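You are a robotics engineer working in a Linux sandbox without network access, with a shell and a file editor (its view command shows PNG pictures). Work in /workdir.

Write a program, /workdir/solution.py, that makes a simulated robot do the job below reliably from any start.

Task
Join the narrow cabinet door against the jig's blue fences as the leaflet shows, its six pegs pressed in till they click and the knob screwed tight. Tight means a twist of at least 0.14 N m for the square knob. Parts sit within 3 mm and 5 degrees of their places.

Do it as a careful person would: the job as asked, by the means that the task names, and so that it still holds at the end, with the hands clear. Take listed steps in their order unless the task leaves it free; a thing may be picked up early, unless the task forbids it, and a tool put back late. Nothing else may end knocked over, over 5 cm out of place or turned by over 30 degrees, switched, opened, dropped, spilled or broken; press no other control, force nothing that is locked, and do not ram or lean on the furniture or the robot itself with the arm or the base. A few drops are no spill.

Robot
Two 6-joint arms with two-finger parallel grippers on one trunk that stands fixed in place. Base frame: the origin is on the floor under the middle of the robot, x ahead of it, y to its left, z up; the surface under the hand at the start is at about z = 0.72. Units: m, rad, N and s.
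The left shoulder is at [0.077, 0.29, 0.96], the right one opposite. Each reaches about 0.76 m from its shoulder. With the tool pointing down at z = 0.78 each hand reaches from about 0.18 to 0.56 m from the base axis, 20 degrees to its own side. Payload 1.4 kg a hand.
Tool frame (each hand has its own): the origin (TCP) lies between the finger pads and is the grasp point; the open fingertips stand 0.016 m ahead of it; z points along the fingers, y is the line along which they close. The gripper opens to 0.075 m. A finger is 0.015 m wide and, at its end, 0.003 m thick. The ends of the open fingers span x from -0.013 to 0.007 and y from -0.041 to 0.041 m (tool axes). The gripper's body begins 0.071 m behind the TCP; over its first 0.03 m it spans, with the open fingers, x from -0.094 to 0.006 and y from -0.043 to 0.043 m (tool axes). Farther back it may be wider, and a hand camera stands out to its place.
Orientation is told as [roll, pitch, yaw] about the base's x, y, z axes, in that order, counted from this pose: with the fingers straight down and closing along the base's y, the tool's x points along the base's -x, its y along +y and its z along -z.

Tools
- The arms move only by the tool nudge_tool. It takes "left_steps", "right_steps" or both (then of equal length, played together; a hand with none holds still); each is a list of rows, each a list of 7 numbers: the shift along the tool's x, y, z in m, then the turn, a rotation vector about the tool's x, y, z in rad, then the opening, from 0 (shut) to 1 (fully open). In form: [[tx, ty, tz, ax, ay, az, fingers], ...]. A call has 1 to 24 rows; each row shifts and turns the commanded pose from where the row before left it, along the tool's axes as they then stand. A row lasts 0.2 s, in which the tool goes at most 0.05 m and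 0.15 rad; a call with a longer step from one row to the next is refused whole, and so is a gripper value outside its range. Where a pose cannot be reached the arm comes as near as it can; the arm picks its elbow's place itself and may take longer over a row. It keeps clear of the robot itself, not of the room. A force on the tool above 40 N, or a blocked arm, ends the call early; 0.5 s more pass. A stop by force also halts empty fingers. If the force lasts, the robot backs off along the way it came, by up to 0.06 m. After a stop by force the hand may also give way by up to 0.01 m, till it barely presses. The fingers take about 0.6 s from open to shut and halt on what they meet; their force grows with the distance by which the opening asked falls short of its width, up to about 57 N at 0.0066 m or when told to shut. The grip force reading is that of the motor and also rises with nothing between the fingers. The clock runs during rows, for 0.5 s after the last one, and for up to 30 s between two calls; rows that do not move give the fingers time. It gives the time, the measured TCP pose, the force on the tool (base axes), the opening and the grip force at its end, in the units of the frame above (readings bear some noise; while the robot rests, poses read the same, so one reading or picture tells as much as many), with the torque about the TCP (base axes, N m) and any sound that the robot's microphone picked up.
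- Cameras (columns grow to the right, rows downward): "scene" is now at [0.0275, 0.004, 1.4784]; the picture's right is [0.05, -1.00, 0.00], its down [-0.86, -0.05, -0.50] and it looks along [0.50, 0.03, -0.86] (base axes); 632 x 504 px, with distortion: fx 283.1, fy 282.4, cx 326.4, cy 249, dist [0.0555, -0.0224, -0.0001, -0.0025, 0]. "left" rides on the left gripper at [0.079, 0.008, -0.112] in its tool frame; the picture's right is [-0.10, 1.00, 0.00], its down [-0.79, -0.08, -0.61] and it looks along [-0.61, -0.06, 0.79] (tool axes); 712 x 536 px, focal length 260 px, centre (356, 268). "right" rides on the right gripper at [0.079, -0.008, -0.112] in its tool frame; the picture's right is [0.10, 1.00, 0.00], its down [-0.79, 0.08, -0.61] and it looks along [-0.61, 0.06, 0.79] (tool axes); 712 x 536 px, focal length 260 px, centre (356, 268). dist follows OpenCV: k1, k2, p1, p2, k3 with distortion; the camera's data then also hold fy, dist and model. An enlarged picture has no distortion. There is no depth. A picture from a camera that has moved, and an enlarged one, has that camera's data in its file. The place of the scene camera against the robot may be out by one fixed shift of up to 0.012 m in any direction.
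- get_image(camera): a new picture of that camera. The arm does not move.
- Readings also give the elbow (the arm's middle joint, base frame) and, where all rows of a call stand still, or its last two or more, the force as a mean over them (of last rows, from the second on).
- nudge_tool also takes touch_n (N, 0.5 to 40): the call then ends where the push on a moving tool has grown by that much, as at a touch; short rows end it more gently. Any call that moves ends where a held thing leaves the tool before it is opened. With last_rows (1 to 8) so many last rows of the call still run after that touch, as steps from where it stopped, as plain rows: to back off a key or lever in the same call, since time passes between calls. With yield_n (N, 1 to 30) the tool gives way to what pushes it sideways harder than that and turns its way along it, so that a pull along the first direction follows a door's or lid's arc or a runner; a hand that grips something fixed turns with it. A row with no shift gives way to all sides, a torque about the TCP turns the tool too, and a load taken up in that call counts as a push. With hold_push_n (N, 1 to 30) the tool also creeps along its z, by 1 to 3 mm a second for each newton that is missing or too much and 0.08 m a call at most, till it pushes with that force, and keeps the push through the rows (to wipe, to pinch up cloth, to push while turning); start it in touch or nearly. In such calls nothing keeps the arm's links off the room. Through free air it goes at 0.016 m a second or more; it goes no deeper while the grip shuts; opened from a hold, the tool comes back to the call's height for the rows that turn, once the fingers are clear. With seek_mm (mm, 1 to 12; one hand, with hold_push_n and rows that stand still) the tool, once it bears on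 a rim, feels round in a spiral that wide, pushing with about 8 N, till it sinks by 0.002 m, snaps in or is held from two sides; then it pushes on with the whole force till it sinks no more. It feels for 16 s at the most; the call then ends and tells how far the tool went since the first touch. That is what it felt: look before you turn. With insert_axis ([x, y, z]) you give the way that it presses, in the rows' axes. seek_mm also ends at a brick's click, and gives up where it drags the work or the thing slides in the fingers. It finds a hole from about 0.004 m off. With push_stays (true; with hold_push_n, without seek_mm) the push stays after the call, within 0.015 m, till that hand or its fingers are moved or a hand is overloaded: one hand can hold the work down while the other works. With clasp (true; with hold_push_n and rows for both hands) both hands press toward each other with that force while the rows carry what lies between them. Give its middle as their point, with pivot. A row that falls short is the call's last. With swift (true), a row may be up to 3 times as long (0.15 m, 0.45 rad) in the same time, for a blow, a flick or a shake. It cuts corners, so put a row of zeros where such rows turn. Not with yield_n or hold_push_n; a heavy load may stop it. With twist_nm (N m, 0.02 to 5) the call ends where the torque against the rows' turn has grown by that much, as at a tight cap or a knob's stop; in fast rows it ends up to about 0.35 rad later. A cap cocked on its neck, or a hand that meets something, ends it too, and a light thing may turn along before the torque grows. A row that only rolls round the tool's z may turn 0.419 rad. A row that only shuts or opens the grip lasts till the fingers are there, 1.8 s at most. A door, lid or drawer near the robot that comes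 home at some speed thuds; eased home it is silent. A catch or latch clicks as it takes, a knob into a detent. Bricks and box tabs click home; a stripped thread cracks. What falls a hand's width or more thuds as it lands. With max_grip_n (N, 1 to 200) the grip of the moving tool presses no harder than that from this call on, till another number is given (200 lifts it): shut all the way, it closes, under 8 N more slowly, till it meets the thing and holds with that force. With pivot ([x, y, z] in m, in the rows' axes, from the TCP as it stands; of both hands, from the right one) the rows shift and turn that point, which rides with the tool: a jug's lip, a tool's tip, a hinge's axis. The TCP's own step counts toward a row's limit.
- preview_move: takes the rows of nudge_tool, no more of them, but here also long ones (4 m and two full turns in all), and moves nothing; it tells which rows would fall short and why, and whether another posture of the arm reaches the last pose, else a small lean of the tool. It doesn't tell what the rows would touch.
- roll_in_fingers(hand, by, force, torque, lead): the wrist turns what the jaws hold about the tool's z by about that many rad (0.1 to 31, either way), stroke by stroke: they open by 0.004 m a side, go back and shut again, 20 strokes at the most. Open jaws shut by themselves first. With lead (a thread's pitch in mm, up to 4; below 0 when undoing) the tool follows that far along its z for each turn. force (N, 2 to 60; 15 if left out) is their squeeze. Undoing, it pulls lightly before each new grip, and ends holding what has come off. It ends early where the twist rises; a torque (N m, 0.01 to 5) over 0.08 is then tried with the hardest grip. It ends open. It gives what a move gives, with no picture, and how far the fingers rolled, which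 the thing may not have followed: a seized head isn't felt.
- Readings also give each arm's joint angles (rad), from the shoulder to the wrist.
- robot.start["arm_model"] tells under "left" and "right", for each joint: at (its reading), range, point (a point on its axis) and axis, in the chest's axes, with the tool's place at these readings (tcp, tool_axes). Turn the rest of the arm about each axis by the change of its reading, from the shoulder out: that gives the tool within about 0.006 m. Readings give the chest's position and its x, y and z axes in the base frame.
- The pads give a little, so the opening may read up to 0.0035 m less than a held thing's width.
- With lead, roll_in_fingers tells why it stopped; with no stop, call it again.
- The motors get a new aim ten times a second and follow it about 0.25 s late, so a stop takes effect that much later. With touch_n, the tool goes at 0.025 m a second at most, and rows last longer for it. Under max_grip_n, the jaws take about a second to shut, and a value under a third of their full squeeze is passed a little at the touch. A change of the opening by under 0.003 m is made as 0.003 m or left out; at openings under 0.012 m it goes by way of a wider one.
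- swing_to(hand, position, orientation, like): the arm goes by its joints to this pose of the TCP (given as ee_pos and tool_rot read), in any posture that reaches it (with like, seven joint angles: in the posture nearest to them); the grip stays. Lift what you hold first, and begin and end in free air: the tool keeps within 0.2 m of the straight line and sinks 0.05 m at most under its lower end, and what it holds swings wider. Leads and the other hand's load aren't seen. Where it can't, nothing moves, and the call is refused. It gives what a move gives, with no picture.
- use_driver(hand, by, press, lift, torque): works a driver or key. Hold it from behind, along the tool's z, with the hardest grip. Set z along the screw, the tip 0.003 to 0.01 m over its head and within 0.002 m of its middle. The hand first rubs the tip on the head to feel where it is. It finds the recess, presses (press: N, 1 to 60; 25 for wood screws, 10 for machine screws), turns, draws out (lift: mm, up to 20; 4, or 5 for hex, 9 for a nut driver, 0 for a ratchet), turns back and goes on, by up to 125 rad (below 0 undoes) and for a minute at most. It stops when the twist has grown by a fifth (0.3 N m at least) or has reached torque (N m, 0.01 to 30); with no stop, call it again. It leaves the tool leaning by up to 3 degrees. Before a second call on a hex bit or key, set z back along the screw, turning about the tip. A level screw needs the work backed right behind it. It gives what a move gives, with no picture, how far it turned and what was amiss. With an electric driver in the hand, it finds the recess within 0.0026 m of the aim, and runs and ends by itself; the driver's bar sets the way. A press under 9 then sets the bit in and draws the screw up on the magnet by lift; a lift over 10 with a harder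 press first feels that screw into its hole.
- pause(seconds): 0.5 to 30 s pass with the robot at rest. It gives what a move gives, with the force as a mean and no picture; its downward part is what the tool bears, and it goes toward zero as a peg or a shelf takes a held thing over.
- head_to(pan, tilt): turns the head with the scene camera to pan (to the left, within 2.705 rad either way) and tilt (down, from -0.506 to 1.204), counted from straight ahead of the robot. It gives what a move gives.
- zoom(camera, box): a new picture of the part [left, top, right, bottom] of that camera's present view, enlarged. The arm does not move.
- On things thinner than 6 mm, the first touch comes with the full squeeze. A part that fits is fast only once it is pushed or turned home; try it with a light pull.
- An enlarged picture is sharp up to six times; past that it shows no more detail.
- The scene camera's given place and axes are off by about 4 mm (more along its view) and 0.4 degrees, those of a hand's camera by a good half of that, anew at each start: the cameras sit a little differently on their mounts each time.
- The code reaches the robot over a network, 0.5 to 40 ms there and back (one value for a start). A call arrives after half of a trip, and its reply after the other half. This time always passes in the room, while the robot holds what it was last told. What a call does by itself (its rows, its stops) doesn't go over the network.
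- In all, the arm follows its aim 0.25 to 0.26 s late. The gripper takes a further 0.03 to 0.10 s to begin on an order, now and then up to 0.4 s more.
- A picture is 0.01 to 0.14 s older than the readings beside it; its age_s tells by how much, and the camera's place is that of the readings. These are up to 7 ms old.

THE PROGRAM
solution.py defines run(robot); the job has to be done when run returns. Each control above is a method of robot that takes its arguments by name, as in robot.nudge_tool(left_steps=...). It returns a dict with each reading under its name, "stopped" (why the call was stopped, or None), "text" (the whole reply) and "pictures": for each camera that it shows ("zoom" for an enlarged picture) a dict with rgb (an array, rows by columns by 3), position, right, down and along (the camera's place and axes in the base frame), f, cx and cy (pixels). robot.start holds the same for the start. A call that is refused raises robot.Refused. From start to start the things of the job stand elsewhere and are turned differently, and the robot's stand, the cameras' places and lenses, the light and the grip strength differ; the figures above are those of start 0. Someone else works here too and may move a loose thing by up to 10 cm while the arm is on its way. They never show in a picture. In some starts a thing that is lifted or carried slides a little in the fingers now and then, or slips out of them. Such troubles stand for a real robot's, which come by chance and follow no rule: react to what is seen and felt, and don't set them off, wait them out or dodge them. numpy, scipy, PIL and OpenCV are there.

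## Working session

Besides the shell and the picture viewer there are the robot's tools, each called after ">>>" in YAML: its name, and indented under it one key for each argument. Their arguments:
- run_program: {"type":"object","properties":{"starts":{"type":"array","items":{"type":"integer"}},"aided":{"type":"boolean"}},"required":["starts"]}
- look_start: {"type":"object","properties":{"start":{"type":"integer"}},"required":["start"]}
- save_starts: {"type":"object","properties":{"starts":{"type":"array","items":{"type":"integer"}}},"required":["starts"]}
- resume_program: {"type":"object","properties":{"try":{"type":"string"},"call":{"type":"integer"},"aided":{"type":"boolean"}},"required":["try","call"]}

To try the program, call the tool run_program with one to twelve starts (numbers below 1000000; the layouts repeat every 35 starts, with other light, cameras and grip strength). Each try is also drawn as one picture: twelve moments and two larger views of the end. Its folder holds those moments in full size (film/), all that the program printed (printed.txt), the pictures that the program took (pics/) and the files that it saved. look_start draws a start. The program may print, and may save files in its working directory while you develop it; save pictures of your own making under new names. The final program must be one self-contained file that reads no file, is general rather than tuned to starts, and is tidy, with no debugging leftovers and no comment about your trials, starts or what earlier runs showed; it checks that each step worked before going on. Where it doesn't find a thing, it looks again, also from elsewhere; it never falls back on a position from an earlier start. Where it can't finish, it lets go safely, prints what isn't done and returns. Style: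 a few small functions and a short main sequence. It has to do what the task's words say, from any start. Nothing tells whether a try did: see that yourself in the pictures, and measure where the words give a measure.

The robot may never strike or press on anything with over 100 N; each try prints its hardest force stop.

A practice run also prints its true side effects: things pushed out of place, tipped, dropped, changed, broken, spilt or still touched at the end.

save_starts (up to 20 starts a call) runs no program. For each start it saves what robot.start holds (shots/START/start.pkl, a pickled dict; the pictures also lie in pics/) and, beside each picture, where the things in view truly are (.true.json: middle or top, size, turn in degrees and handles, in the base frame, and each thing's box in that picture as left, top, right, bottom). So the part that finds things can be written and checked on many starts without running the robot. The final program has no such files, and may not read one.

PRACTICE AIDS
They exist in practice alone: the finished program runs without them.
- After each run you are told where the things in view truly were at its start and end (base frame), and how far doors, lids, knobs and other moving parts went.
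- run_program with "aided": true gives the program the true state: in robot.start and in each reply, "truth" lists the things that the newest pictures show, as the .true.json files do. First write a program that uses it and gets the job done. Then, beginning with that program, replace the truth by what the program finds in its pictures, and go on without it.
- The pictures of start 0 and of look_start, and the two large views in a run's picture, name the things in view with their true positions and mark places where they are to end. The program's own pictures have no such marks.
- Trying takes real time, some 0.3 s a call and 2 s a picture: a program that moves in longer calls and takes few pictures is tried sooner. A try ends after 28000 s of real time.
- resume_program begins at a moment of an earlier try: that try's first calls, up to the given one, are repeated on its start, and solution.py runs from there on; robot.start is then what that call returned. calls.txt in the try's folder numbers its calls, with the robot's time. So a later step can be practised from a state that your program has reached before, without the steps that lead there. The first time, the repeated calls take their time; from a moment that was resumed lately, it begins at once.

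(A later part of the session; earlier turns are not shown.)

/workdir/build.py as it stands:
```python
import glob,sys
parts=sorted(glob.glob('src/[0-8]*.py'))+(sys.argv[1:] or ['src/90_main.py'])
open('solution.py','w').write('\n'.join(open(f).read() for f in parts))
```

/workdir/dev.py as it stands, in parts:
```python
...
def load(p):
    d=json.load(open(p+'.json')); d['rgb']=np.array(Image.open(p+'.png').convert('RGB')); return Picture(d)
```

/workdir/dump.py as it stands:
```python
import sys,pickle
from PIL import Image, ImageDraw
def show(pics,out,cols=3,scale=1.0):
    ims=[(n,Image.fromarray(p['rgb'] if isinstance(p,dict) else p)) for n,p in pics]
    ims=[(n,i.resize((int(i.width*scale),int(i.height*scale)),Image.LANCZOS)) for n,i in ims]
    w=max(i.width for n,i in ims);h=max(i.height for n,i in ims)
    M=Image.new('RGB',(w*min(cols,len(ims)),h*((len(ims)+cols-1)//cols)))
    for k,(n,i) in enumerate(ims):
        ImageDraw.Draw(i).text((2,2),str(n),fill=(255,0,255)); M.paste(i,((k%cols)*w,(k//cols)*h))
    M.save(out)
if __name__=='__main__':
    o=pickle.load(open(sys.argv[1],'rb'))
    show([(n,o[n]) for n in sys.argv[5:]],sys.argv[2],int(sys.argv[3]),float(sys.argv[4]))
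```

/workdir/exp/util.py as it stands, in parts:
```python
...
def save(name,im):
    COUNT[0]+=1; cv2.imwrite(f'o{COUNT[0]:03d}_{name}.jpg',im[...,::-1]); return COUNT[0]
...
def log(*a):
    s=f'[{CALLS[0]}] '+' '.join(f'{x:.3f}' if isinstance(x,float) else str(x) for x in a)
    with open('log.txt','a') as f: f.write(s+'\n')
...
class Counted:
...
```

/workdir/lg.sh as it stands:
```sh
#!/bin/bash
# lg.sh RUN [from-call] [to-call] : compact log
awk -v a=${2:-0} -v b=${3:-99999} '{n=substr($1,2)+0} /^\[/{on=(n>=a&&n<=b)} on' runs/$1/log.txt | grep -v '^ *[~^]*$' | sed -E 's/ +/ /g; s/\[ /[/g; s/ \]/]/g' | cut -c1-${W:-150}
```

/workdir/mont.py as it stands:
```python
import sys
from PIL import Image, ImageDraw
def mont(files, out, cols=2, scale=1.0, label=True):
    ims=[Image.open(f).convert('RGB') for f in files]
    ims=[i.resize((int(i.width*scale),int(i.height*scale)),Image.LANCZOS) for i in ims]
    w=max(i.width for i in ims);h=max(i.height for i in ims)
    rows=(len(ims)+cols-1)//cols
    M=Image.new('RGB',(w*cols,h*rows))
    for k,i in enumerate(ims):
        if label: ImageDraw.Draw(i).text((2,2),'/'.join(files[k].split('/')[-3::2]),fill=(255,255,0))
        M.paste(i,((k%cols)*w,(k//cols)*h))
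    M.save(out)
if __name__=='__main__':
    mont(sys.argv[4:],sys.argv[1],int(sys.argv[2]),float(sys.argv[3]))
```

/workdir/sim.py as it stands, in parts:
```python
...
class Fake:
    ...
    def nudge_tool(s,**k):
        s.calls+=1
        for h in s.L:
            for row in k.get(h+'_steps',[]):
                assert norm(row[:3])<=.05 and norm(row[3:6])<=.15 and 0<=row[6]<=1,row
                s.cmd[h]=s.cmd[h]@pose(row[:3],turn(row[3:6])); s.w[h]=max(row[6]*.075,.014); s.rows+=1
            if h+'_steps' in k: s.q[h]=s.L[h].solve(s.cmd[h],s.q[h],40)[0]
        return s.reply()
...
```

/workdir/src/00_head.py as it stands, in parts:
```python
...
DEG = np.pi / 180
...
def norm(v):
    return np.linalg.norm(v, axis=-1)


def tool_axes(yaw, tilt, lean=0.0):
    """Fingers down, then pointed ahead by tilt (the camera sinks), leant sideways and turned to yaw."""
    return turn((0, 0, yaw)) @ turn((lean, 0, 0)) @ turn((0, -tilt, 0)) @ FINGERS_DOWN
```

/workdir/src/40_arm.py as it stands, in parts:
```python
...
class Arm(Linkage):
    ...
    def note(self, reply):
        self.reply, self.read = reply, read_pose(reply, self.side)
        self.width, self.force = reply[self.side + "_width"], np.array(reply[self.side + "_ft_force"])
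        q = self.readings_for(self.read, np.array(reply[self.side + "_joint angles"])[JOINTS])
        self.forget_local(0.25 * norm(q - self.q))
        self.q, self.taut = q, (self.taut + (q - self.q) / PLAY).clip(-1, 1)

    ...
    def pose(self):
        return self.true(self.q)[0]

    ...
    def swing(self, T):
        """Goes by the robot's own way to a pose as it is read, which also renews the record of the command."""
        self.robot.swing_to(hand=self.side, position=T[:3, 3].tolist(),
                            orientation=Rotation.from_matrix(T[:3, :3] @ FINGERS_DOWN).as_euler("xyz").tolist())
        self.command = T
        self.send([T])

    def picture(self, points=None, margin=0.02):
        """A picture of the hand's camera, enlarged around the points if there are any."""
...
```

```bash
cd /workdir; cat > t_m.py <<'E'
from dev import *
np.set_printoptions(precision=1,suppress=True,linewidth=220,formatter={'float':lambda v:f'{v:5.1f}'})
O=[dict(o,run=f) for f in sorted(glob.glob(f'runs/{sys.argv[1]}_*/out.pkl')) for o in pickle.load(open(f,'rb'))]
for m in sorted({o['m'] for o in O}):
    S=[o for o in O if o['m']==m]; e=np.array([o['err'] for o in S])*1000; d=np.array([o['dq']-o['st'] for o in S])*1000
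    print(m,'rms',np.sqrt((e**2).mean(0)),'med xy %.2f'%np.median(norm(e[:,:2])),'p90 %.2f'%np.percentile(norm(e[:,:2]),90),'dq rms',np.sqrt((d**2).mean(0)),'lead mean',np.mean([o['l1'] for o in S],0)*1000,'sd',np.std([o['l1'] for o in S],0)*1000)
for m in sys.argv[2:]:
  for o in O:
    if o['m']==m and o['run']==O[0]['run']: print(m,o['side'][0],'st',o['st'][:3]*1000,'dq',o['dq']*1000,'lead',o['l1']*1000,'err',o['err']*1000)
E
python t_m.py 016 B E
```

```text
A rms [  1.0   0.8   1.0] med xy 1.00 p90 2.04 dq rms [  3.4   2.6   4.3   2.7   1.7   1.6] lead mean [ -0.5  -1.3   0.3  -6.3   2.6   1.6] sd [  1.5   5.2   4.7   4.4   3.6   3.8]
B rms [  0.7   0.8   1.0] med xy 0.83 p90 1.53 dq rms [  3.2   2.6   2.8   1.7   1.4   0.7] lead mean [  0.4   1.9  -1.6   0.1  -0.1  -0.0] sd [  1.3   5.3   4.4   1.7   1.4   0.7]
C rms [  1.1   1.0   1.4] med xy 1.32 p90 1.89 dq rms [  1.6   2.9   4.2   1.9   1.4   0.8] lead mean [ -0.1  -1.1  -0.1   0.0   0.0  -0.0] sd [  1.6   2.7   4.2   1.9   1.4   0.8]
D rms [  1.1   1.1   1.1] med xy 1.26 p90 2.26 dq rms [  2.5   2.8   3.9   2.0   1.4   0.8] lead mean [  0.5   3.8  -2.3   0.1  -0.0  -0.0] sd [  2.3   2.5   3.8   2.0   1.4   0.8]
E rms [  1.1   1.3   1.7] med xy 1.30 p90 2.62 dq rms [  2.4   3.2   4.9   2.6   1.4   0.8] lead mean [ -1.0  -1.5   2.3  -0.7  -0.1   0.0] sd [  2.2   2.9   4.3   2.5   1.4   0.8]
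B l st [  3.0   0.8  -0.7] dq [  8.0   1.4   0.8  -0.2   2.7   0.6] lead [  0.8   4.4  -5.3   0.2  -2.7  -0.6] err [ -0.5  -0.0  -0.8]
B l st [ -0.2   1.3  -0.7] dq [ -1.0  -1.2   2.0  -0.9  -0.3   0.6] lead [  0.9   7.5  -6.5   0.9   0.3  -0.6] err [ -0.6   0.0  -0.0]
B l st [ -3.2   1.2  -2.1] dq [ -4.5   3.3  -2.2   0.9   1.4   0.4] lead [ -3.6   3.6  -3.7  -0.9  -1.4  -0.4] err [ -0.5  -0.8  -0.8]
B l st [ -1.7  -3.5   5.2] dq [ -2.3  -7.9   6.0   1.8  -0.2  -0.2] lead [ -0.9  -3.3   2.6  -1.8   0.2   0.2] err [ -0.3   0.3   0.4]
B l st [  2.8   3.4  -5.8] dq [  7.5   5.5  -2.0  -3.6   0.4   0.3] lead [  1.2   5.4  -7.6   3.6  -0.4  -0.3] err [ -0.7   0.0  -0.8]
B l st [  3.9   1.7  -1.5] dq [  3.8   2.0   0.1   0.8  -0.2  -0.1] lead [  1.6   4.7  -5.1  -0.8   0.2   0.1] err [ -0.6   0.2  -0.8]
B l st [ -0.9   1.8  -0.3] dq [ -7.5   2.8  -2.0  -0.9  -1.4  -0.3] lead [  0.7   4.0   1.6   0.9   1.4   0.3] err [  0.7   0.8   0.2]
B l st [  0.1  -4.4   6.2] dq [ -0.2  -7.1   6.0  -0.9   0.9  -0.1] lead [  0.3  -4.9   3.9   0.9  -0.9   0.1] err [  0.5   0.1   0.5]
B l st [ -2.5   3.4  -1.0] dq [ -4.1   5.3  -0.6   0.3  -0.1   0.0] lead [  0.0   5.8  -4.2  -0.3   0.1  -0.0] err [ -0.0   0.7   0.1]
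B l st [ -4.0   0.5  -0.1] dq [ -5.1   1.3   2.7   2.0  -0.1  -0.0] lead [ -0.4   4.3  -2.8  -2.0   0.1   0.0] err [ -1.1   0.7  -1.6]
B l st [ -1.8  -4.9   5.4] dq [ -3.4  -8.6   7.1  -2.5  -1.1  -1.0] lead [  0.1  -3.9   1.4   2.5   1.1   1.0] err [  0.1   0.7   0.2]
B l st [  0.5   7.3  -5.9] dq [  6.3   7.6  -0.5  -0.1   0.2   0.3] lead [  0.1   7.3  -9.2   0.1  -0.2  -0.3] err [ -1.7  -0.3  -1.0]
B l st [  1.5  -1.6   0.4] dq [  4.1  -6.6   1.8   1.8   1.9   0.7] lead [ -1.1  -2.6  -1.4  -1.8  -1.9  -0.7] err [ -0.8  -0.9   0.3]
B l st [  5.0   4.8  -3.5] dq [  5.2   6.8   0.6  -0.4  -0.9   0.2] lead [  1.4   5.6  -7.9   0.4   0.9  -0.2] err [ -1.2   0.1  -1.2]
B r st [ -2.1  -1.7   1.2] dq [ -5.4  -3.2   1.5  -2.3   1.3   1.0] lead [ -0.5  -6.1   2.6   2.3  -1.3  -1.0] err [  0.6  -0.4   0.0]
B r st [ -1.4  -3.9   5.3] dq [ -1.6  -4.5   1.8   2.7  -1.2  -1.0] lead [ -1.4  -5.2   6.5  -2.7   1.2   1.0] err [  0.4   0.2   0.8]
B r st [ -1.1   2.6  -2.1] dq [ -1.6   2.2  -0.2   0.0  -0.7   0.3] lead [ -1.0   8.0  -5.7  -0.0   0.7  -0.3] err [ -0.3  -0.3   0.2]
B r st [ -4.9   0.2   1.5] dq [ -5.4  -0.1  -2.4   0.4   2.2   1.0] lead [ -1.0   0.3   6.9  -0.4  -2.2  -1.0] err [  1.0   0.1   1.4]
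B r st [ -3.3  -2.8   3.9] dq [ -5.9  -1.9   1.4   2.6  -1.5  -1.2] lead [  1.1  -7.1   5.9  -2.6   1.5   1.2] err [  0.8  -1.1  -0.4]
B r st [  2.2   3.1  -2.6] dq [  5.9   2.2   1.1  -1.2  -1.1  -0.1] lead [  2.2   8.4  -7.3   1.2   1.1   0.1] err [ -0.4  -0.6  -0.0]
B r st [  1.6   2.0   1.7] dq [  2.4   1.9   4.5  -1.5   2.8   1.5] lead [  0.7   6.3   0.2   1.5  -2.8  -1.5] err [ -0.5   0.0  -0.3]
B r st [ -5.6  12.1 -15.4] dq [-11.7  10.2 -19.1  -0.1  -2.1  -1.7] lead [  0.2   7.1  -0.2   0.1   2.1   1.7] err [  1.2  -0.4   2.3]
B r st [ -1.2   6.2  -5.3] dq [ -1.6   2.4  -1.8  -0.6   3.9   1.5] lead [ -1.1   8.8  -6.5   0.6  -3.9  -1.5] err [ -0.3  -0.8   0.7]
B r st [  1.3   5.1  -6.2] dq [  6.6   2.7  -4.3  -0.4  -0.6   0.3] lead [  0.6   7.4  -4.9   0.4   0.6  -0.3] err [ -0.6   0.3   0.6]
B r st [  1.5   1.3  -0.2] dq [  2.8   0.2   4.9   0.9  -1.7  -1.4] lead [  0.2   6.1  -5.1  -0.9   1.7   1.4] err [ -1.5   0.2  -1.2]
B r st [ -0.1   3.2  -3.3] dq [ -0.4   0.7  -0.4  -0.4   1.2   1.0] lead [  0.4   7.5  -6.7   0.4  -1.2  -1.0] err [ -0.5  -0.3   0.2]
B r st [  1.2  -4.8   8.2] dq [  4.8  -2.4   4.1   1.3   0.9  -0.1] lead [ -1.7 -10.0   7.2  -1.3  -0.9   0.1] err [ -0.2   1.9  -0.6]
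B r st [ -0.9   3.1  -5.8] dq [ -3.4   8.7 -10.0  -0.7  -1.3  -0.3] lead [ -3.4   0.8   0.5   0.7   1.3   0.3] err [  0.5   0.8  -0.8]
E l st [  0.8  -2.5   3.1] dq [ -0.9  -2.1   1.6   3.5  -2.7  -0.5] lead [  1.7  -0.4   1.5  -3.5   2.7   0.5] err [ -0.2   0.2  -0.6]
E l st [  0.0   0.2  -0.6] dq [ -0.6   1.2  -3.0   3.8  -0.5  -0.4] lead [  0.7  -1.0   2.5  -3.8   0.5   0.4] err [ -0.1   0.0   0.0]
E l st [ -1.4  -7.4  10.1] dq [ -2.2  -8.3   5.9   5.4  -0.2  -0.1] lead [  0.8   0.9   4.2  -5.4   0.2   0.1] err [  0.2  -0.7   0.4]
E l st [ -1.2  -8.5   7.7] dq [ -5.6  -7.4  -2.9   2.4   0.2   0.8] lead [  4.4  -1.1  10.7  -2.4  -0.2  -0.8] err [  2.9   1.1   2.9]
E l st [ -0.8   3.8  -2.9] dq [ -1.5   7.1 -11.1   5.0   0.4   0.4] lead [  0.6  -3.3   8.2  -5.0  -0.4  -0.4] err [  1.5   0.0   1.9]
E l st [ -4.6  14.5 -15.4] dq [ -4.2  15.2 -19.1  -1.1  -0.9  -0.8] lead [ -0.4  -0.6   3.8   1.1   0.9   0.8] err [  1.2  -0.5   1.3]
E l st [  0.2  -0.9   3.9] dq [  0.6  -1.4   0.0   5.4  -0.6   0.4] lead [ -0.4   0.6   3.9  -5.4   0.6  -0.4] err [  0.2  -0.0   0.6]
E l st [  1.3  -1.0  -1.1] dq [ -0.1  -0.3  -8.2   0.5  -2.5  -1.4] lead [  1.4  -0.7   7.2  -0.5   2.5   1.4] err [  2.0  -0.1   2.2]
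E l st [  7.7   6.9  -8.5] dq [  9.4   4.6  -7.6   3.0   1.8   1.5] lead [ -1.6   2.3  -0.9  -3.0  -1.8  -1.5] err [ -0.4   1.3   0.7]
E l st [ -2.3  -8.9  10.4] dq [ -2.8 -11.1   9.2   1.9  -2.2  -1.8] lead [  0.5   2.3   1.2  -1.9   2.2   1.8] err [ -0.0  -1.2   0.3]
E l st [  2.9   0.3  -3.8] dq [  2.6   1.4  -6.5   4.1   2.0   1.6] lead [  0.3  -1.1   2.8  -4.1  -2.0  -1.6] err [  0.1   1.5  -0.0]
E l st [  1.9   9.8 -12.5] dq [  1.9  12.4 -17.6   5.2  -0.8  -0.7] lead [  0.0  -2.6   5.1  -5.2   0.8   0.7] err [  0.5  -0.0   0.8]
E l st [  0.5  -0.9   3.4] dq [  0.1   1.5  -1.9   3.4   1.6   1.3] lead [  0.5  -2.3   5.3  -3.4  -1.6  -1.3] err [  0.9   0.1   0.4]
E l st [  1.7  10.1 -11.7] dq [  0.1  11.5 -15.7   1.2  -3.4  -1.2] lead [  1.6  -1.3   4.0  -1.2   3.4   1.2] err [  1.0   0.3   0.7]
E r st [  2.1  -1.7   2.1] dq [  0.0  -1.8   3.6  -0.8  -3.0   0.0] lead [  2.1   0.2  -1.5   0.8   3.0  -0.0] err [  0.2  -1.0  -0.9]
E r st [ -2.0   4.6  -8.1] dq [ -3.7   2.6 -11.3  -0.3  -0.5  -0.4] lead [  1.7   2.0   3.2   0.3   0.5   0.4] err [  0.7   0.5   2.6]
E r st [  0.7  -3.9   5.6] dq [  0.3  -3.7  -0.5   3.2   0.2   0.2] lead [  0.4  -0.2   6.0  -3.2  -0.2  -0.2] err [  1.1   0.1   0.7]
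E r st [ -0.1   7.0  -8.4] dq [  0.1   5.3  -6.4  -0.9   0.1   0.0] lead [ -0.2   1.8  -2.0   0.9  -0.1  -0.0] err [ -0.2  -0.0   1.4]
E r st [  0.9   4.6  -6.2] dq [  0.3   7.7 -10.0   0.3   0.2   0.2] lead [  0.6  -3.1   3.8  -0.3  -0.2  -0.2] err [  1.0  -0.1  -0.2]
E r st [ -0.1   1.1   1.5] dq [ -1.0   1.1   0.7   3.2   0.7   0.6] lead [  0.9  -0.1   0.9  -3.2  -0.7  -0.6] err [ -0.2  -0.3  -0.1]
E r st [  0.3   2.6  -2.1] dq [  0.1   2.7  -0.2  -2.5  -1.5  -1.2] lead [  0.2  -0.1  -1.9   2.5   1.5   1.2] err [ -0.0  -0.1  -0.4]
E r st [ -4.2   0.8  -0.1] dq [ -3.8   1.1  -3.2   4.1   0.1   0.1] lead [ -0.3  -0.3   3.1  -4.1  -0.1  -0.1] err [ -0.0   0.2   0.4]
E r st [  5.2   4.9  -3.9] dq [  3.7   4.0  -8.5  -2.4  -0.2  -0.2] lead [  1.5   0.9   4.6   2.4   0.2   0.2] err [  2.9  -1.7   2.6]
E r st [  1.5   3.8  -6.0] dq [  0.1   3.2 -10.2   2.0   0.1   0.1] lead [  1.4   0.7   4.2  -2.0  -0.1  -0.1] err [  1.1  -0.3   1.7]
E r st [ -3.8   6.0  -4.3] dq [ -3.8   7.2  -6.1   0.9   0.2   0.1] lead [ -0.0  -1.2   1.8  -0.9  -0.2  -0.1] err [ -0.8   1.9  -0.1]
E r st [ -3.7   1.0  -0.8] dq [ -5.2  -0.3   2.7  -1.4  -0.1  -0.1] lead [  1.4   1.2  -3.5   1.4   0.1   0.1] err [ -0.1  -0.9  -0.4]
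E r st [  3.9  -3.8   3.8] dq [  3.5  -6.0   3.9   2.0   0.4   0.3] lead [  0.4   2.1  -0.1  -2.0  -0.4  -0.3] err [  0.7  -2.1  -0.4]
E r st [  3.0  -1.1   1.4] dq [  2.6   0.1  -4.0   0.9   0.5   0.4] lead [  0.4  -1.2   5.4  -0.9  -0.5  -0.4] err [  1.3  -0.2   1.0]
```

```bash
cd /workdir; sed -n '157,168p' runs/014_start4/calls.txt | cut -c1-260; python - <<'E'
import pickle,glob
seen=set()
for f in glob.glob('runs/01[56]*/rec.pkl'):
    for r in pickle.load(open(f,'rb')):
        for l in r['reply']['text'].split('\n'):
            k=l.split(':')[0]
            if k not in seen: seen.add(k); print(l[:300])
print(list(r['reply']))
E
```

```text
157 212.7 s nudge_tool
158 212.7 s get_image
159 216.7 s nudge_tool
160 216.8 s get_image
161 218.4 s nudge_tool
162 220.2 s nudge_tool
163 221.6 s nudge_tool
164 223.1 s nudge_tool
165 224.9 s nudge_tool
166 226.2 s nudge_tool
167 227.8 s nudge_tool
168 229.1 s nudge_tool
time: 2.6
left_ee_pos: [0.1507, 0.5501, 1.0183]
left_tool_rot: [0.0, 0.0, 0.907]
left_ft_force: [-0.1, 1.5, -0.8]
left_mean force: [0.25, 0.35, -0.82]
left_moment: [0.03, -0.01, -0.01]
left_width: 0.075
left_grip_force: 0.1
left_joint angles: [-1.178, 0.148, 0.0, 1.515, 1.48, 1.571, -0.271]
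left_elbow: [0.0829, 0.3539, 1.2209]
right_ee_pos: [0.3596, -0.1644, 0.9434]
right_tool_rot: [0.01, -0.005, 0.007]
right_ft_force: [-0.9, 0.4, 0.3]
right_mean force: [0.0, 0.14, -0.31]
right_moment: [-0.02, 0.01, -0.01]
right_width: 0.075
right_grip_force: 0.2
right_joint angles: [0.374, 0.374, 0.0, 1.525, 1.234, 1.564, 0.367]
right_elbow: [0.1679, -0.2579, 1.2059]
left joints allow a turn about the tool's z of: [1.745, -2.443]
chest position: [-0.0, 0.0001, 0.9601]
chest axes: [[1.0, 0.0, 0.0], [0.0, 1.0, 0.0], [0.0, 0.0, 1.0]]
head pan, tilt: [0.08, 1.065]
right joints allow a turn about the tool's z of: [2.443, -1.745]
stopped in row 3 (left hand): the force on the tool changed by as much as was asked; the commanded pose now lies on the row's line, as far along as the tool got
['stopped', 'text', 'time', 'left_ee_pos', 'left_tool_rot', 'left_ft_force', 'left_mean force', 'left_moment', 'left_width', 'left_grip_force', 'left_joint angles', 'left_elbow', 'right_ee_pos', 'right_tool_rot', 'right_ft_force', 'right_mean force', 'right_moment', 'right_width', 'right_grip_force', 'right_joint angles', 'right_elbow', "left joints allow a turn about the tool's z of", 'chest position', 'chest axes', 'head pan, tilt']
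```

```bash
cd /workdir; cat > solution.py <<'E'
def run(robot):
    print(robot.start['text'][-900:]); print(robot.start['stopped'])
E
```

```text
(no output)
```

>>> resume_program:
  try: "014_start4"
  call: 162

```text
start 4: the program ran to its end; ended at 220 s after 0 calls; force stops 0; side effects: none; picture: runs/017_start4/film.png
truly, at the start (base frame, m): door stile middle [0.381, 0.097, 0.729], turned -92.0 degrees; door stile middle [0.297, 0.119, 0.729], turned 94.0 degrees; door rail middle [0.355, 0.435, 0.729], turned -38.0 degrees; door rail middle [0.452, 0.331, 0.729], turned 85.0 degrees; knob rail middle [0.506, 0.425, 0.735], turned -120.0 degrees; raised panel middle [0.37, -0.171, 0.729], turned -174.0 degrees; raised panel middle [0.419, -0.326, 0.729], turned -16.0 degrees; walnut peg middle [0.358, -0.107, 0.727], turned 104.0 degrees; walnut peg middle [0.457, -0.156, 0.727], turned 156.0 degrees; walnut peg middle [0.536, -0.283, 0.727], turned 123.0 degrees; walnut peg middle [0.578, -0.09, 0.727], turned -68.0 degrees; walnut peg middle [0.676, -0.283, 0.727], turned -155.0 degrees; square knob middle [0.601, 0.332, 0.732], turned -133.0 degrees; small teal t-shirt middle [0.487, -0.611, 0.746], its own corners (two of the hem, then the upper outer ends) [[0.505, -0.619, 0.721], [0.471, -0.56, 0.721], [0.449, -0.524, 0.725], [0.553, -0.684, 0.721]], the middle of its top edge [0.487, -0.496, 0.721], 24% lying open
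truly, at the end (base frame, m): door stile middle [0.381, 0.097, 0.729], turned -92.0 degrees; door stile middle [0.554, 0.108, 0.741], turned -90.0 degrees; door rail middle [0.51, 0.253, 0.741], turned -90.0 degrees; door rail middle [0.452, 0.331, 0.729], turned 85.0 degrees; knob rail middle [0.506, 0.425, 0.735], turned -120.0 degrees; raised panel middle [0.37, -0.171, 0.729], turned -174.0 degrees; raised panel middle [0.419, -0.326, 0.729], turned -16.0 degrees; walnut peg middle [0.536, -0.283, 0.727], turned 123.0 degrees; walnut peg middle [0.578, -0.09, 0.727], turned -68.0 degrees; walnut peg middle [0.676, -0.283, 0.727], turned -155.0 degrees; square knob middle [0.601, 0.332, 0.732], turned -133.0 degrees; peg holder middle [0.525, -0.18, 0.729], turned -90.0 degrees; leaflet middle [0.729, 0.042, 0.853], turned -94.0 degrees; small teal t-shirt middle [0.487, -0.611, 0.746], its own corners (two of the hem, then the upper outer ends) [[0.505, -0.619, 0.721], [0.471, -0.56, 0.721], [0.449, -0.524, 0.725], [0.553, -0.684, 0.721]], the middle of its top edge [0.487, -0.496, 0.721], 24% lying open
time: 220.4
left_ee_pos: [0.3604, -0.1794, 0.7717]
left_tool_rot: [-0.037, -0.67, 0.099]
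left_ft_force: [-1.5, 2.6, 0.1]
left_moment: [0.03, 0.03, -0.01]
left_width: 0.075
left_grip_force: 0.0
left_joint angles: [1.122, 1.19, 0.0, 0.852, 0.792, 2.178, 1.112]
left_elbow: [0.175, 0.0611, 1.0581]
right_ee_pos: [0.1494, -0.5513, 1.0205]
right_tool_rot: [-0.005, -0.005, -0.903]
right_ft_force: [-0.2, 0.3, -0.1]
right_moment: [-0.02, 0.01, 0.02]
right_width: 0.075
right_grip_force: 0.0
right_joint angles: [-1.182, 0.143, 0.0, 1.51, 1.482, 1.574, -0.279]
right_elbow: [0.0819, -0.3531, 1.2212]
left joints allow a turn about the tool's z of: [0.698, -0.873]
chest position: [0.0002, 0.0, 0.9598]
chest axes: [[1.0, 0.0, 0.0], [0.0, 1.0, 0.0], [0.0, 0.0, 1.0]]
head pan, tilt: [0.0, 1.038]
None
```

>>> resume_program:
  try: "014_start4"
  call: 159

```text
start 4: the program ran to its end; ended at 217 s after 0 calls; force stops 0; side effects: none; picture: runs/018_start4/film.png
truly, at the start (base frame, m): door stile middle [0.381, 0.097, 0.729], turned -92.0 degrees; door stile middle [0.297, 0.119, 0.729], turned 94.0 degrees; door rail middle [0.355, 0.435, 0.729], turned -38.0 degrees; door rail middle [0.452, 0.331, 0.729], turned 85.0 degrees; knob rail middle [0.506, 0.425, 0.735], turned -120.0 degrees; raised panel middle [0.37, -0.171, 0.729], turned -174.0 degrees; raised panel middle [0.419, -0.326, 0.729], turned -16.0 degrees; walnut peg middle [0.358, -0.107, 0.727], turned 104.0 degrees; walnut peg middle [0.457, -0.156, 0.727], turned 156.0 degrees; walnut peg middle [0.536, -0.283, 0.727], turned 123.0 degrees; walnut peg middle [0.578, -0.09, 0.727], turned -68.0 degrees; walnut peg middle [0.676, -0.283, 0.727], turned -155.0 degrees; square knob middle [0.601, 0.332, 0.732], turned -133.0 degrees; small teal t-shirt middle [0.487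, -0.611, 0.746], its own corners (two of the hem, then the upper outer ends) [[0.505, -0.619, 0.721], [0.471, -0.56, 0.721], [0.449, -0.524, 0.725], [0.553, -0.684, 0.721]], the middle of its top edge [0.487, -0.496, 0.721], 24% lying open
truly, at the end (base frame, m): door stile middle [0.381, 0.097, 0.729], turned -92.0 degrees; door stile middle [0.554, 0.108, 0.741], turned -90.0 degrees; door rail middle [0.51, 0.253, 0.741], turned -90.0 degrees; door rail middle [0.452, 0.331, 0.729], turned 85.0 degrees; knob rail middle [0.506, 0.425, 0.735], turned -120.0 degrees; raised panel middle [0.37, -0.171, 0.729], turned -174.0 degrees; raised panel middle [0.419, -0.326, 0.729], turned -16.0 degrees; walnut peg middle [0.536, -0.283, 0.727], turned 123.0 degrees; walnut peg middle [0.578, -0.09, 0.727], turned -68.0 degrees; walnut peg middle [0.676, -0.283, 0.727], turned -155.0 degrees; square knob middle [0.601, 0.332, 0.732], turned -133.0 degrees; peg holder middle [0.525, -0.18, 0.729], turned -90.0 degrees; leaflet middle [0.729, 0.042, 0.853], turned -94.0 degrees; small teal t-shirt middle [0.487, -0.611, 0.746], its own corners (two of the hem, then the upper outer ends) [[0.505, -0.619, 0.721], [0.471, -0.56, 0.721], [0.449, -0.524, 0.725], [0.553, -0.684, 0.721]], the middle of its top edge [0.487, -0.496, 0.721], 24% lying open
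time: 216.9
left_ee_pos: [0.3597, -0.1786, 0.8101]
left_tool_rot: [-0.047, -0.668, 0.105]
left_ft_force: [-1.4, 2.8, -0.3]
left_moment: [0.01, 0.02, -0.03]
left_width: 0.075
left_grip_force: 0.0
left_joint angles: [1.121, 1.127, 0.0, 0.824, 0.878, 2.173, 1.112]
left_elbow: [0.172, 0.0671, 1.0731]
right_ee_pos: [0.1494, -0.5512, 1.0204]
right_tool_rot: [-0.005, -0.005, -0.903]
right_ft_force: [-0.2, 0.4, -0.2]
right_moment: [-0.02, 0.01, 0.02]
right_width: 0.075
right_grip_force: 0.0
right_joint angles: [-1.182, 0.143, 0.0, 1.51, 1.482, 1.574, -0.279]
right_elbow: [0.0819, -0.3531, 1.2212]
left joints allow a turn about the tool's z of: [0.524, -0.873]
chest position: [0.0002, 0.0, 0.9598]
chest axes: [[1.0, 0.0, 0.0], [0.0, 1.0, 0.0], [0.0, 0.0, 1.0]]
head pan, tilt: [0.0, 1.038]
None
```

```bash
cd /workdir; ./lg.sh 014_start4 140 158; ls runs/014_start4 | grep -v jpg
```

```text
[141] o33 look left 0.85 arm [0. 0.8 0.2 0. -0. 0.1] rail 0.92 [0. -0.1 0.1]
[143] shift [1.4 -1.2 6.4] err [-0.5 0.9 -1.] dq [3. -24. 8.] q3 2.48 [0.5 0.2 -1.2]
[144] shift [0.5 -0.9 1.] err [0.5 -1.3 1.5] dq [2. -3. 0.] q3 2.48 [0.5 -0.5 -0.8]
[145] shift [-0.5 1.3 -6.5] err [-1.5 2.9 -2.9] dq [-3. 25. -10.] q3 2.47 [-4. -0.1 7.9]
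[146] > stopped in row 3 (left hand): the force on the tool changed by as much as was asked; the commanded pose now lies on the row's line, as far alo
[146] pushed [-22.6 3.1 -3.1 -0.1 1.7 0.1] [-4.5 0. 9.9]
[148] o34 look left 0.87 arm [0.2 0.3 0. 0. -0. 0.1] rail 0.95 [0.2 0.2 0.3]
[148] offset rail -16.010 -0.392 1.083
[150] o35 look left 0.86 arm [0. -0. -0.1 -0.1 -0.1 0.1] rail 0.93 [-0.1 -0.2 -0.2]
[152] shift [3.2 -2. 1.9] err [5. -1.4 2.9] dq [4. -1. -7.] q3 2.45 [-0.3 0.3 -0.1]
[153] shift [-5. 1.4 -2.9] err [0.5 5. -0.7] dq [-2. 1. 11.] q3 2.47 [-1.5 -1. 0.9]
[154] shift [-0.5 -5. -4.3] err [1.4 -0.5 -0.] dq [14. 18. -9.] q3 2.45 [-0.1 0.7 0.6]
[156] > stopped in row 4 (left hand): the force on the tool changed by as much as was asked; the commanded pose now lies on the row's line, as far alo
[156] shift [3.1 -0. 0.] err [-2.7 2.7 -0.] dq [-1. 6. -10.] q3 2.35 [-4.1 1.4 7.1]
[156] pushed [-0.7 6.1 -2.5 0.2 2.2 0.1] [-4.1 1.4 7.1]
[158] o36 look left 0.89 arm [-0.1 0.1 0.1 0.1 -0.1 0.] rail 0.85 [-0. 0.1 -0.8]
[158] offset rail -0.762 -0.469 0.101
[158] JOINED rail 221.945
[158] plan panel left 2.788 1.160
calls.txt
film
film.png
log.txt
pics
printed.txt
solution.py
```

```bash
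cd /workdir; cat > exp/e6.py <<'E'
def run(robot):
    a=Arm(robot,'left'); b=Arm(robot,'right')
    T=a.read; ims=[]
    log('read',T[:3,3],robot.start['left_tool_rot'])
    b.swing(pose((.5,-.17,.79),tool_axes(1.5,48*DEG)))
    def snap():
        r=robot.zoom(camera='right',box=[286,130,426,235])['pictures']['zoom']['rgb']; save('z',r)
    save('w',b.picture().rgb)
    for k in range(8):
        v=T[:3,:3].T@np.array([.0075/2,0,0])
        r=robot.nudge_tool(left_steps=[[*v,0,0,0,.013/.075]]*2); log(np.array(r['left_ee_pos'])*1000,r['left_ft_force']); snap()
E
python build.py exp/util.py exp/e6.py
```

```text
(no output)
```

>>> resume_program:
  try: "014_start0"
  call: 308

```text
start 0: the program crashed; ended at 407 s after 0 calls; force stops 0; side effects: none; picture: runs/019_start0/film.png
truly, at the start (base frame, m): door stile middle [0.411, 0.11, 0.729], turned -90.0 degrees; door stile middle [0.344, 0.085, 0.729], turned 87.0 degrees; door rail middle [0.398, 0.464, 0.729], turned -99.0 degrees; door rail middle [0.378, 0.33, 0.729], turned -107.0 degrees; knob rail middle [0.51, 0.411, 0.735], turned 42.0 degrees; raised panel middle [0.399, -0.322, 0.729], turned -159.0 degrees; raised panel middle [0.452, -0.163, 0.729], turned -57.0 degrees; walnut peg middle [0.573, -0.091, 0.727], turned 126.0 degrees; walnut peg middle [0.55, -0.18, 0.737], turned -90.0 degrees; walnut peg middle [0.497, -0.301, 0.727], turned 64.0 degrees; walnut peg middle [0.61, -0.093, 0.727], turned -129.0 degrees; walnut peg middle [0.6, -0.18, 0.737], turned -90.0 degrees; walnut peg middle [0.6, -0.226, 0.737], turned -90.0 degrees; square knob middle [0.665, 0.387, 0.732], turned 21.0 degrees; peg holder middle [0.575, -0.18, 0.729], turned -90.0 degrees
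truly, at the end (base frame, m): door stile middle [0.604, 0.109, 0.741], turned -90.0 degrees; door stile middle [0.344, 0.085, 0.729], turned 87.0 degrees; door rail middle [0.56, 0.254, 0.741], turned -90.0 degrees; door rail middle [0.56, 0.11, 0.741], turned -91.0 degrees; knob rail middle [0.506, -0.035, 0.747], turned 90.0 degrees; raised panel middle [0.56, 0.037, 0.741], turned -90.0 degrees; raised panel middle [0.561, 0.182, 0.741], turned -90.0 degrees; walnut peg middle [0.55, -0.18, 0.737], turned -90.0 degrees; walnut peg middle [0.497, -0.301, 0.727], turned 64.0 degrees; walnut peg middle [0.6, -0.18, 0.737], turned -90.0 degrees; walnut peg middle [0.6, -0.226, 0.737], turned -90.0 degrees; square knob middle [0.665, 0.387, 0.732], turned 21.0 degrees; peg holder middle [0.575, -0.18, 0.729], turned -90.0 degrees; leaflet middle [0.777, 0.078, 0.853], turned -93.0 degrees
Traceback (most recent call last):
  File "solution.py", line 1626, in run
    a=Arm(robot,'left'); b=Arm(robot,'right')
  File "solution.py", line 723, in __init__
    self.view = Picture(robot.start["pictures"][side])
                        ~~~~~~~~~~~~~~~~~~~~~~~^^^^^^
KeyError: 'left'
```

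```bash
cd /workdir; cat >> exp/util.py <<'E'
def bare_arms(robot,n):
    now=robot.start; r=Counted(robot); r.start=pickle.load(open(f'/workdir/shots/{n}/start.pkl','rb')); arms=[Arm(r,'left'),Arm(r,'right')]
    for a in arms: a.note(now); a.command=a.read; a.opening=a.width
    return arms
E
sed -i "s/a=Arm(robot,'left'); b=Arm(robot,'right')/a,b=bare_arms(robot,0)/" exp/e6.py; python build.py exp/util.py exp/e6.py
```

```text
(no output)
```

>>> resume_program:
  try: "014_start0"
  call: 308

```text
start 0: the program ran to its end; ended at 417 s after 19 calls; force stops 0; side effects: cd rail2 is still touched; picture: runs/020_start0/film.png
truly, at the start (base frame, m): door stile middle [0.411, 0.11, 0.729], turned -90.0 degrees; door stile middle [0.344, 0.085, 0.729], turned 87.0 degrees; door rail middle [0.398, 0.464, 0.729], turned -99.0 degrees; door rail middle [0.378, 0.33, 0.729], turned -107.0 degrees; knob rail middle [0.51, 0.411, 0.735], turned 42.0 degrees; raised panel middle [0.399, -0.322, 0.729], turned -159.0 degrees; raised panel middle [0.452, -0.163, 0.729], turned -57.0 degrees; walnut peg middle [0.573, -0.091, 0.727], turned 126.0 degrees; walnut peg middle [0.55, -0.18, 0.737], turned -90.0 degrees; walnut peg middle [0.497, -0.301, 0.727], turned 64.0 degrees; walnut peg middle [0.61, -0.093, 0.727], turned -129.0 degrees; walnut peg middle [0.6, -0.18, 0.737], turned -90.0 degrees; walnut peg middle [0.6, -0.226, 0.737], turned -90.0 degrees; square knob middle [0.665, 0.387, 0.732], turned 21.0 degrees; peg holder middle [0.575, -0.18, 0.729], turned -90.0 degrees
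truly, at the end (base frame, m): door stile middle [0.604, 0.109, 0.741], turned -90.0 degrees; door stile middle [0.344, 0.085, 0.729], turned 87.0 degrees; door rail middle [0.56, 0.254, 0.741], turned -90.0 degrees; door rail middle [0.56, 0.11, 0.741], turned -91.0 degrees; knob rail middle [0.56, -0.036, 0.748], turned 90.0 degrees; raised panel middle [0.56, 0.037, 0.741], turned -90.0 degrees; raised panel middle [0.561, 0.182, 0.741], turned -90.0 degrees; walnut peg middle [0.573, -0.091, 0.727], turned 126.0 degrees; walnut peg middle [0.55, -0.18, 0.737], turned -90.0 degrees; walnut peg middle [0.497, -0.301, 0.727], turned 64.0 degrees; walnut peg middle [0.61, -0.093, 0.727], turned -129.0 degrees; walnut peg middle [0.6, -0.18, 0.737], turned -90.0 degrees; walnut peg middle [0.6, -0.226, 0.737], turned -90.0 degrees; square knob middle [0.665, 0.387, 0.732], turned 21.0 degrees; peg holder middle [0.575, -0.18, 0.729], turned -90.0 degrees; leaflet middle [0.777, 0.078, 0.853], turned -93.0 degrees
```

```bash
cd /workdir; cat runs/020_start0/log.txt; python mont.py /tmp/m.png 3 0.6 runs/020_start0/o00*.jpg
```

```text
[0] read [ 0.44 -0.05  0.76] [-0.045, -0.746, 0.025]
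[3] [448.9 -48.3 763.1] [-0.7, 1.4, 1.8]
[3] [457.3 -46.6 763.6] [-1.3, 0.7, 1.2]
[3] [465.5 -46.2 764.4] [-0.9, 1.1, 0.8]
[3] [473.2 -47.  765.2] [-2.4, 0.6, 0.7]
[3] [481.4 -46.7 765. ] [-2.2, 1.3, 1.2]
[3] [488.1 -46.7 765.4] [-1.3, 1.9, 0.5]
[3] [496.3 -47.3 765.6] [-2.7, 1.5, 1.4]
[3] [503.1 -46.8 765.8] [-2.5, 1.7, 0.8]
```

View /tmp/m.png

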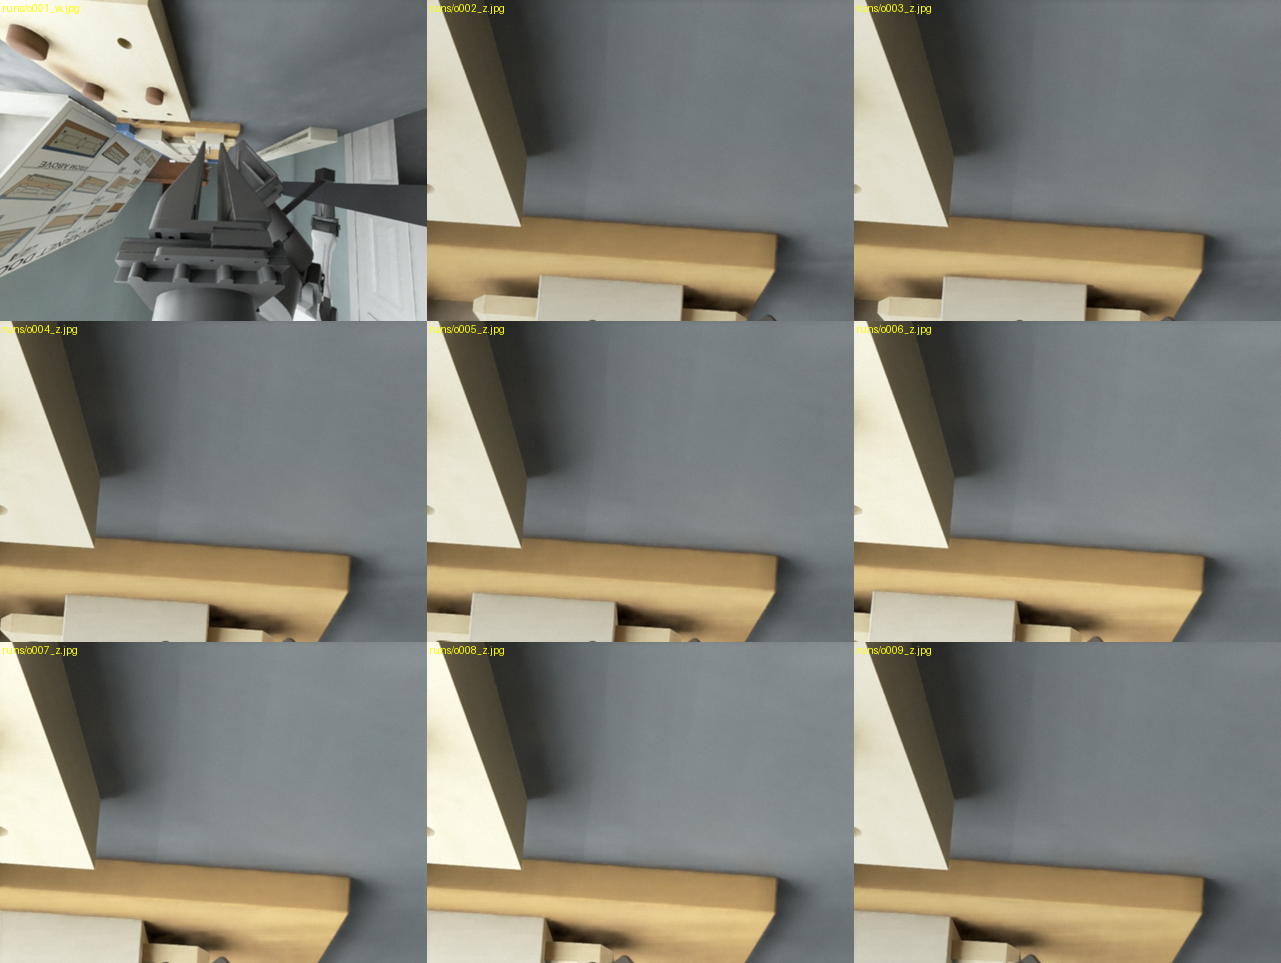

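```bash
cd /workdir; ./lg.sh 014_start6 0 5; ./lg.sh 014_start6 228 256; ls runs/014_start6/*.jpg | tail -4
```

```text
[229] shift [1.6 -0. 0.] err [-1.2 0.3 -0.4] dq [-2. 3. -5.] q3 1.71 [-4.9 -0.3 7.3]
[229] pushed [0.8 -1.3 -0.4 0.4 0.6 -0.2] [-4.9 -0.3 7.3]
[231] o53 look left 0.84 arm [0. 0.6 0.1 -0. -0. 0.] rail 0.83 [-0.4 -0.8 -0.5]
[231] offset rail -0.382 -0.972 -0.162
[231] JOINED rail 297.086
[231] TROUBLE first_grip < fetch < join < attempt Trouble('no panel is in reach')
[241] plan panel left 2.739 1.106
[243] o54 look left 0.67 arm [-0.1 -0.8 0.4 -0.1 -0.1 -0.] panel 0.26 [3.7 -0.7 -0.8]
[243] TROUBLE find_again < pick < fetch < join < attempt Trouble('the panel is not where it was')
[253] plan panel left 2.738 1.106
[255] o55 look left 0.64 arm [-0.3 -0.6 -0.1 -0.1 -0.1 0.] panel 0.20 [3.4 -1. 1.1]
[255] TROUBLE find_again < pick < fetch < join < attempt Trouble('the panel is not where it was')
runs/014_start6/o054_look.jpg
runs/014_start6/o055_look.jpg
runs/014_start6/o056_look.jpg
runs/014_start6/o057_look.jpg
```

```bash
cd /workdir; grep -h missing runs/01[45]*/log.txt; ls runs/014_start6/pics | head -12;  python mont.py /tmp/m.png 2 1.0 runs/014_start6/o054_look.jpg runs/014_start6/film/09*.png
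```

```text
[12] missing [] front 0.317 left 0.504 jig [0.63 0.27 0.72]
[12] missing [] front 0.309 left 0.510 jig [0.63 0.28 0.72]
[12] missing ['panel'] front 0.262 left 0.507 jig [0.57 0.28 0.72]
[12] missing ['panel'] front 0.304 left 0.464 jig [0.62 0.23 0.72]
[12] missing ['panel'] front 0.262 left 0.507 jig [0.57 0.28 0.72]
[12] missing [] front 0.258 left 0.502 jig [0.58 0.27 0.72]
000_left.json
000_left.png
000_right.json
000_right.png
000_scene.json
000_scene.png
007_scene.json
007_scene.png
008_zoom.json
008_zoom.png
009_zoom.json
009_zoom.png
```

View /tmp/m.png

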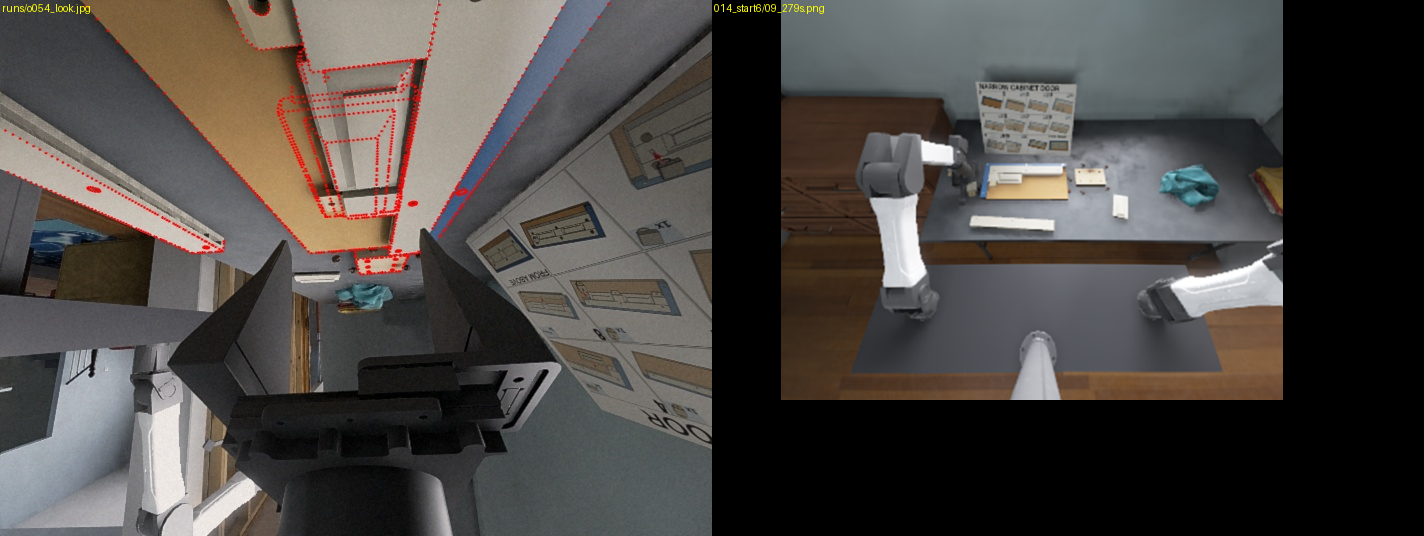

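```bash
cd /workdir; cat dev.py; cat t_find.py; cat runs/014_start6/pics/008_zoom.json
```

```text
import glob,pickle,sys,time,os
import numpy as np
np.set_printoptions(precision=2,suppress=True,linewidth=200)
for f in sorted(glob.glob('/workdir/src/[0-8]*.py')): exec(compile(open(f).read(),f,'exec'))
from dump import show
def overlay(fit,k=0):
    pic=fit.pictures[k]; im=pic.rgb.copy(); u=fit.project(pic,fit.visible())[0]
    for w in u: cv2.circle(im,(int(w[0]*16),int(w[1]*16)),12,(255,0,0),-1,cv2.LINE_AA,4)
    return im
KIND={'door stile':('stile',90),'door rail':('rail',90),'knob rail':('knob rail',90),'raised panel':('panel',90),'square knob':('knob',0),'peg holder':('holder',90)}
def from_truth(truth):
    out=[]
    for t in truth:
        if t['name'] in KIND:
            k,a=KIND[t['name']]; out.append(Thing(k,flat(*t['centre'][:2],round(t['foot_top_z'][0],3),(t['yaw']+a)*DEG)))
    return out
def read_pose(r,h): return pose(r[h+'_ee_pos'],Rotation.from_euler('xyz',r[h+'_tool_rot']).as_matrix()@FINGERS_DOWN)
def draw(pic,cam,things,im=None,col=(255,0,0)):
    im=pic.rgb.copy() if im is None else im
    for t in things:
        f=Fit([pic],cam,np.eye(4),FIXED,[(t,FIXED)]); u=f.project(pic,f.visible())[0]
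        for w in u: cv2.circle(im,(int(w[0]*16),int(w[1]*16)),10,col,-1,cv2.LINE_AA,4)
        c=pic.pixels(cam,t.place); cv2.putText(im,f'{t.kind} {t.match:.2f}',(int(c[0]),int(c[1])),0,0.45,(255,255,0),1)
    return im
def debug(*a): pass
import json
from PIL import Image
def load(p):
    d=json.load(open(p+'.json')); d['rgb']=np.array(Image.open(p+'.png').convert('RGB')); return Picture(d)
from dev import *
W=['stile']*2+['rail']*2+['knob rail']+['panel']*2+['holder','knob']
for st in map(int,sys.argv[1:]):
    o=pickle.load(open(f'runs/004_start{st}/out.pkl','rb'))
    t0=time.time(); pic=mosaic([r['pictures']['zoom'] for r in o[1:]]); ov=Overview(pic,pic.told,[TRUNK])
    jig=ov.find_jig(); lf=ov.find_leaflet(jig); t1=time.time(); ov=Overview(pic,ov.camera,[TRUNK,lf])
    parts=ov.find_parts(W,[jig])
    tr=from_truth(o[0]['truth']); s=''
    for t in tr:
        c=[p for p in parts if p.kind==t.kind and norm(p.place-t.place)<0.03]
        per={'stile':2*np.pi,'knob':np.pi/2}.get(t.kind,np.pi)
        s+=f'|{t.kind} '+(f'{c[0].match:.2f} {(c[0].place-t.place)[0]*1000:.0f},{(c[0].place-t.place)[1]*1000:.0f},{wrap(heading(c[0].pose)-heading(t.pose),per)/DEG:.0f}' if c else 'MISS')
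    print(st,f'{t1-t0:.1f} {time.time()-t1:.1f}s leaf {lf.match:.2f}',np.round((lf.place-jig.place)[:2]*1000),round(heading(lf.pose)/DEG),len(parts),s)
    cv2.imwrite(f'tmp/s{st}.png',draw(pic,ov.camera,parts+[jig,lf])[...,::-1])
{"position": [0.0279, -0.0001, 1.4786], "right": [-0.0006, -1.0, 0.0], "down": [-0.8624, 0.0005, -0.5061], "along": [0.5061, -0.0003, -0.8624], "f": 996.5, "cx": -195.0, "cy": 63.3, "age_s": 0.043}
```

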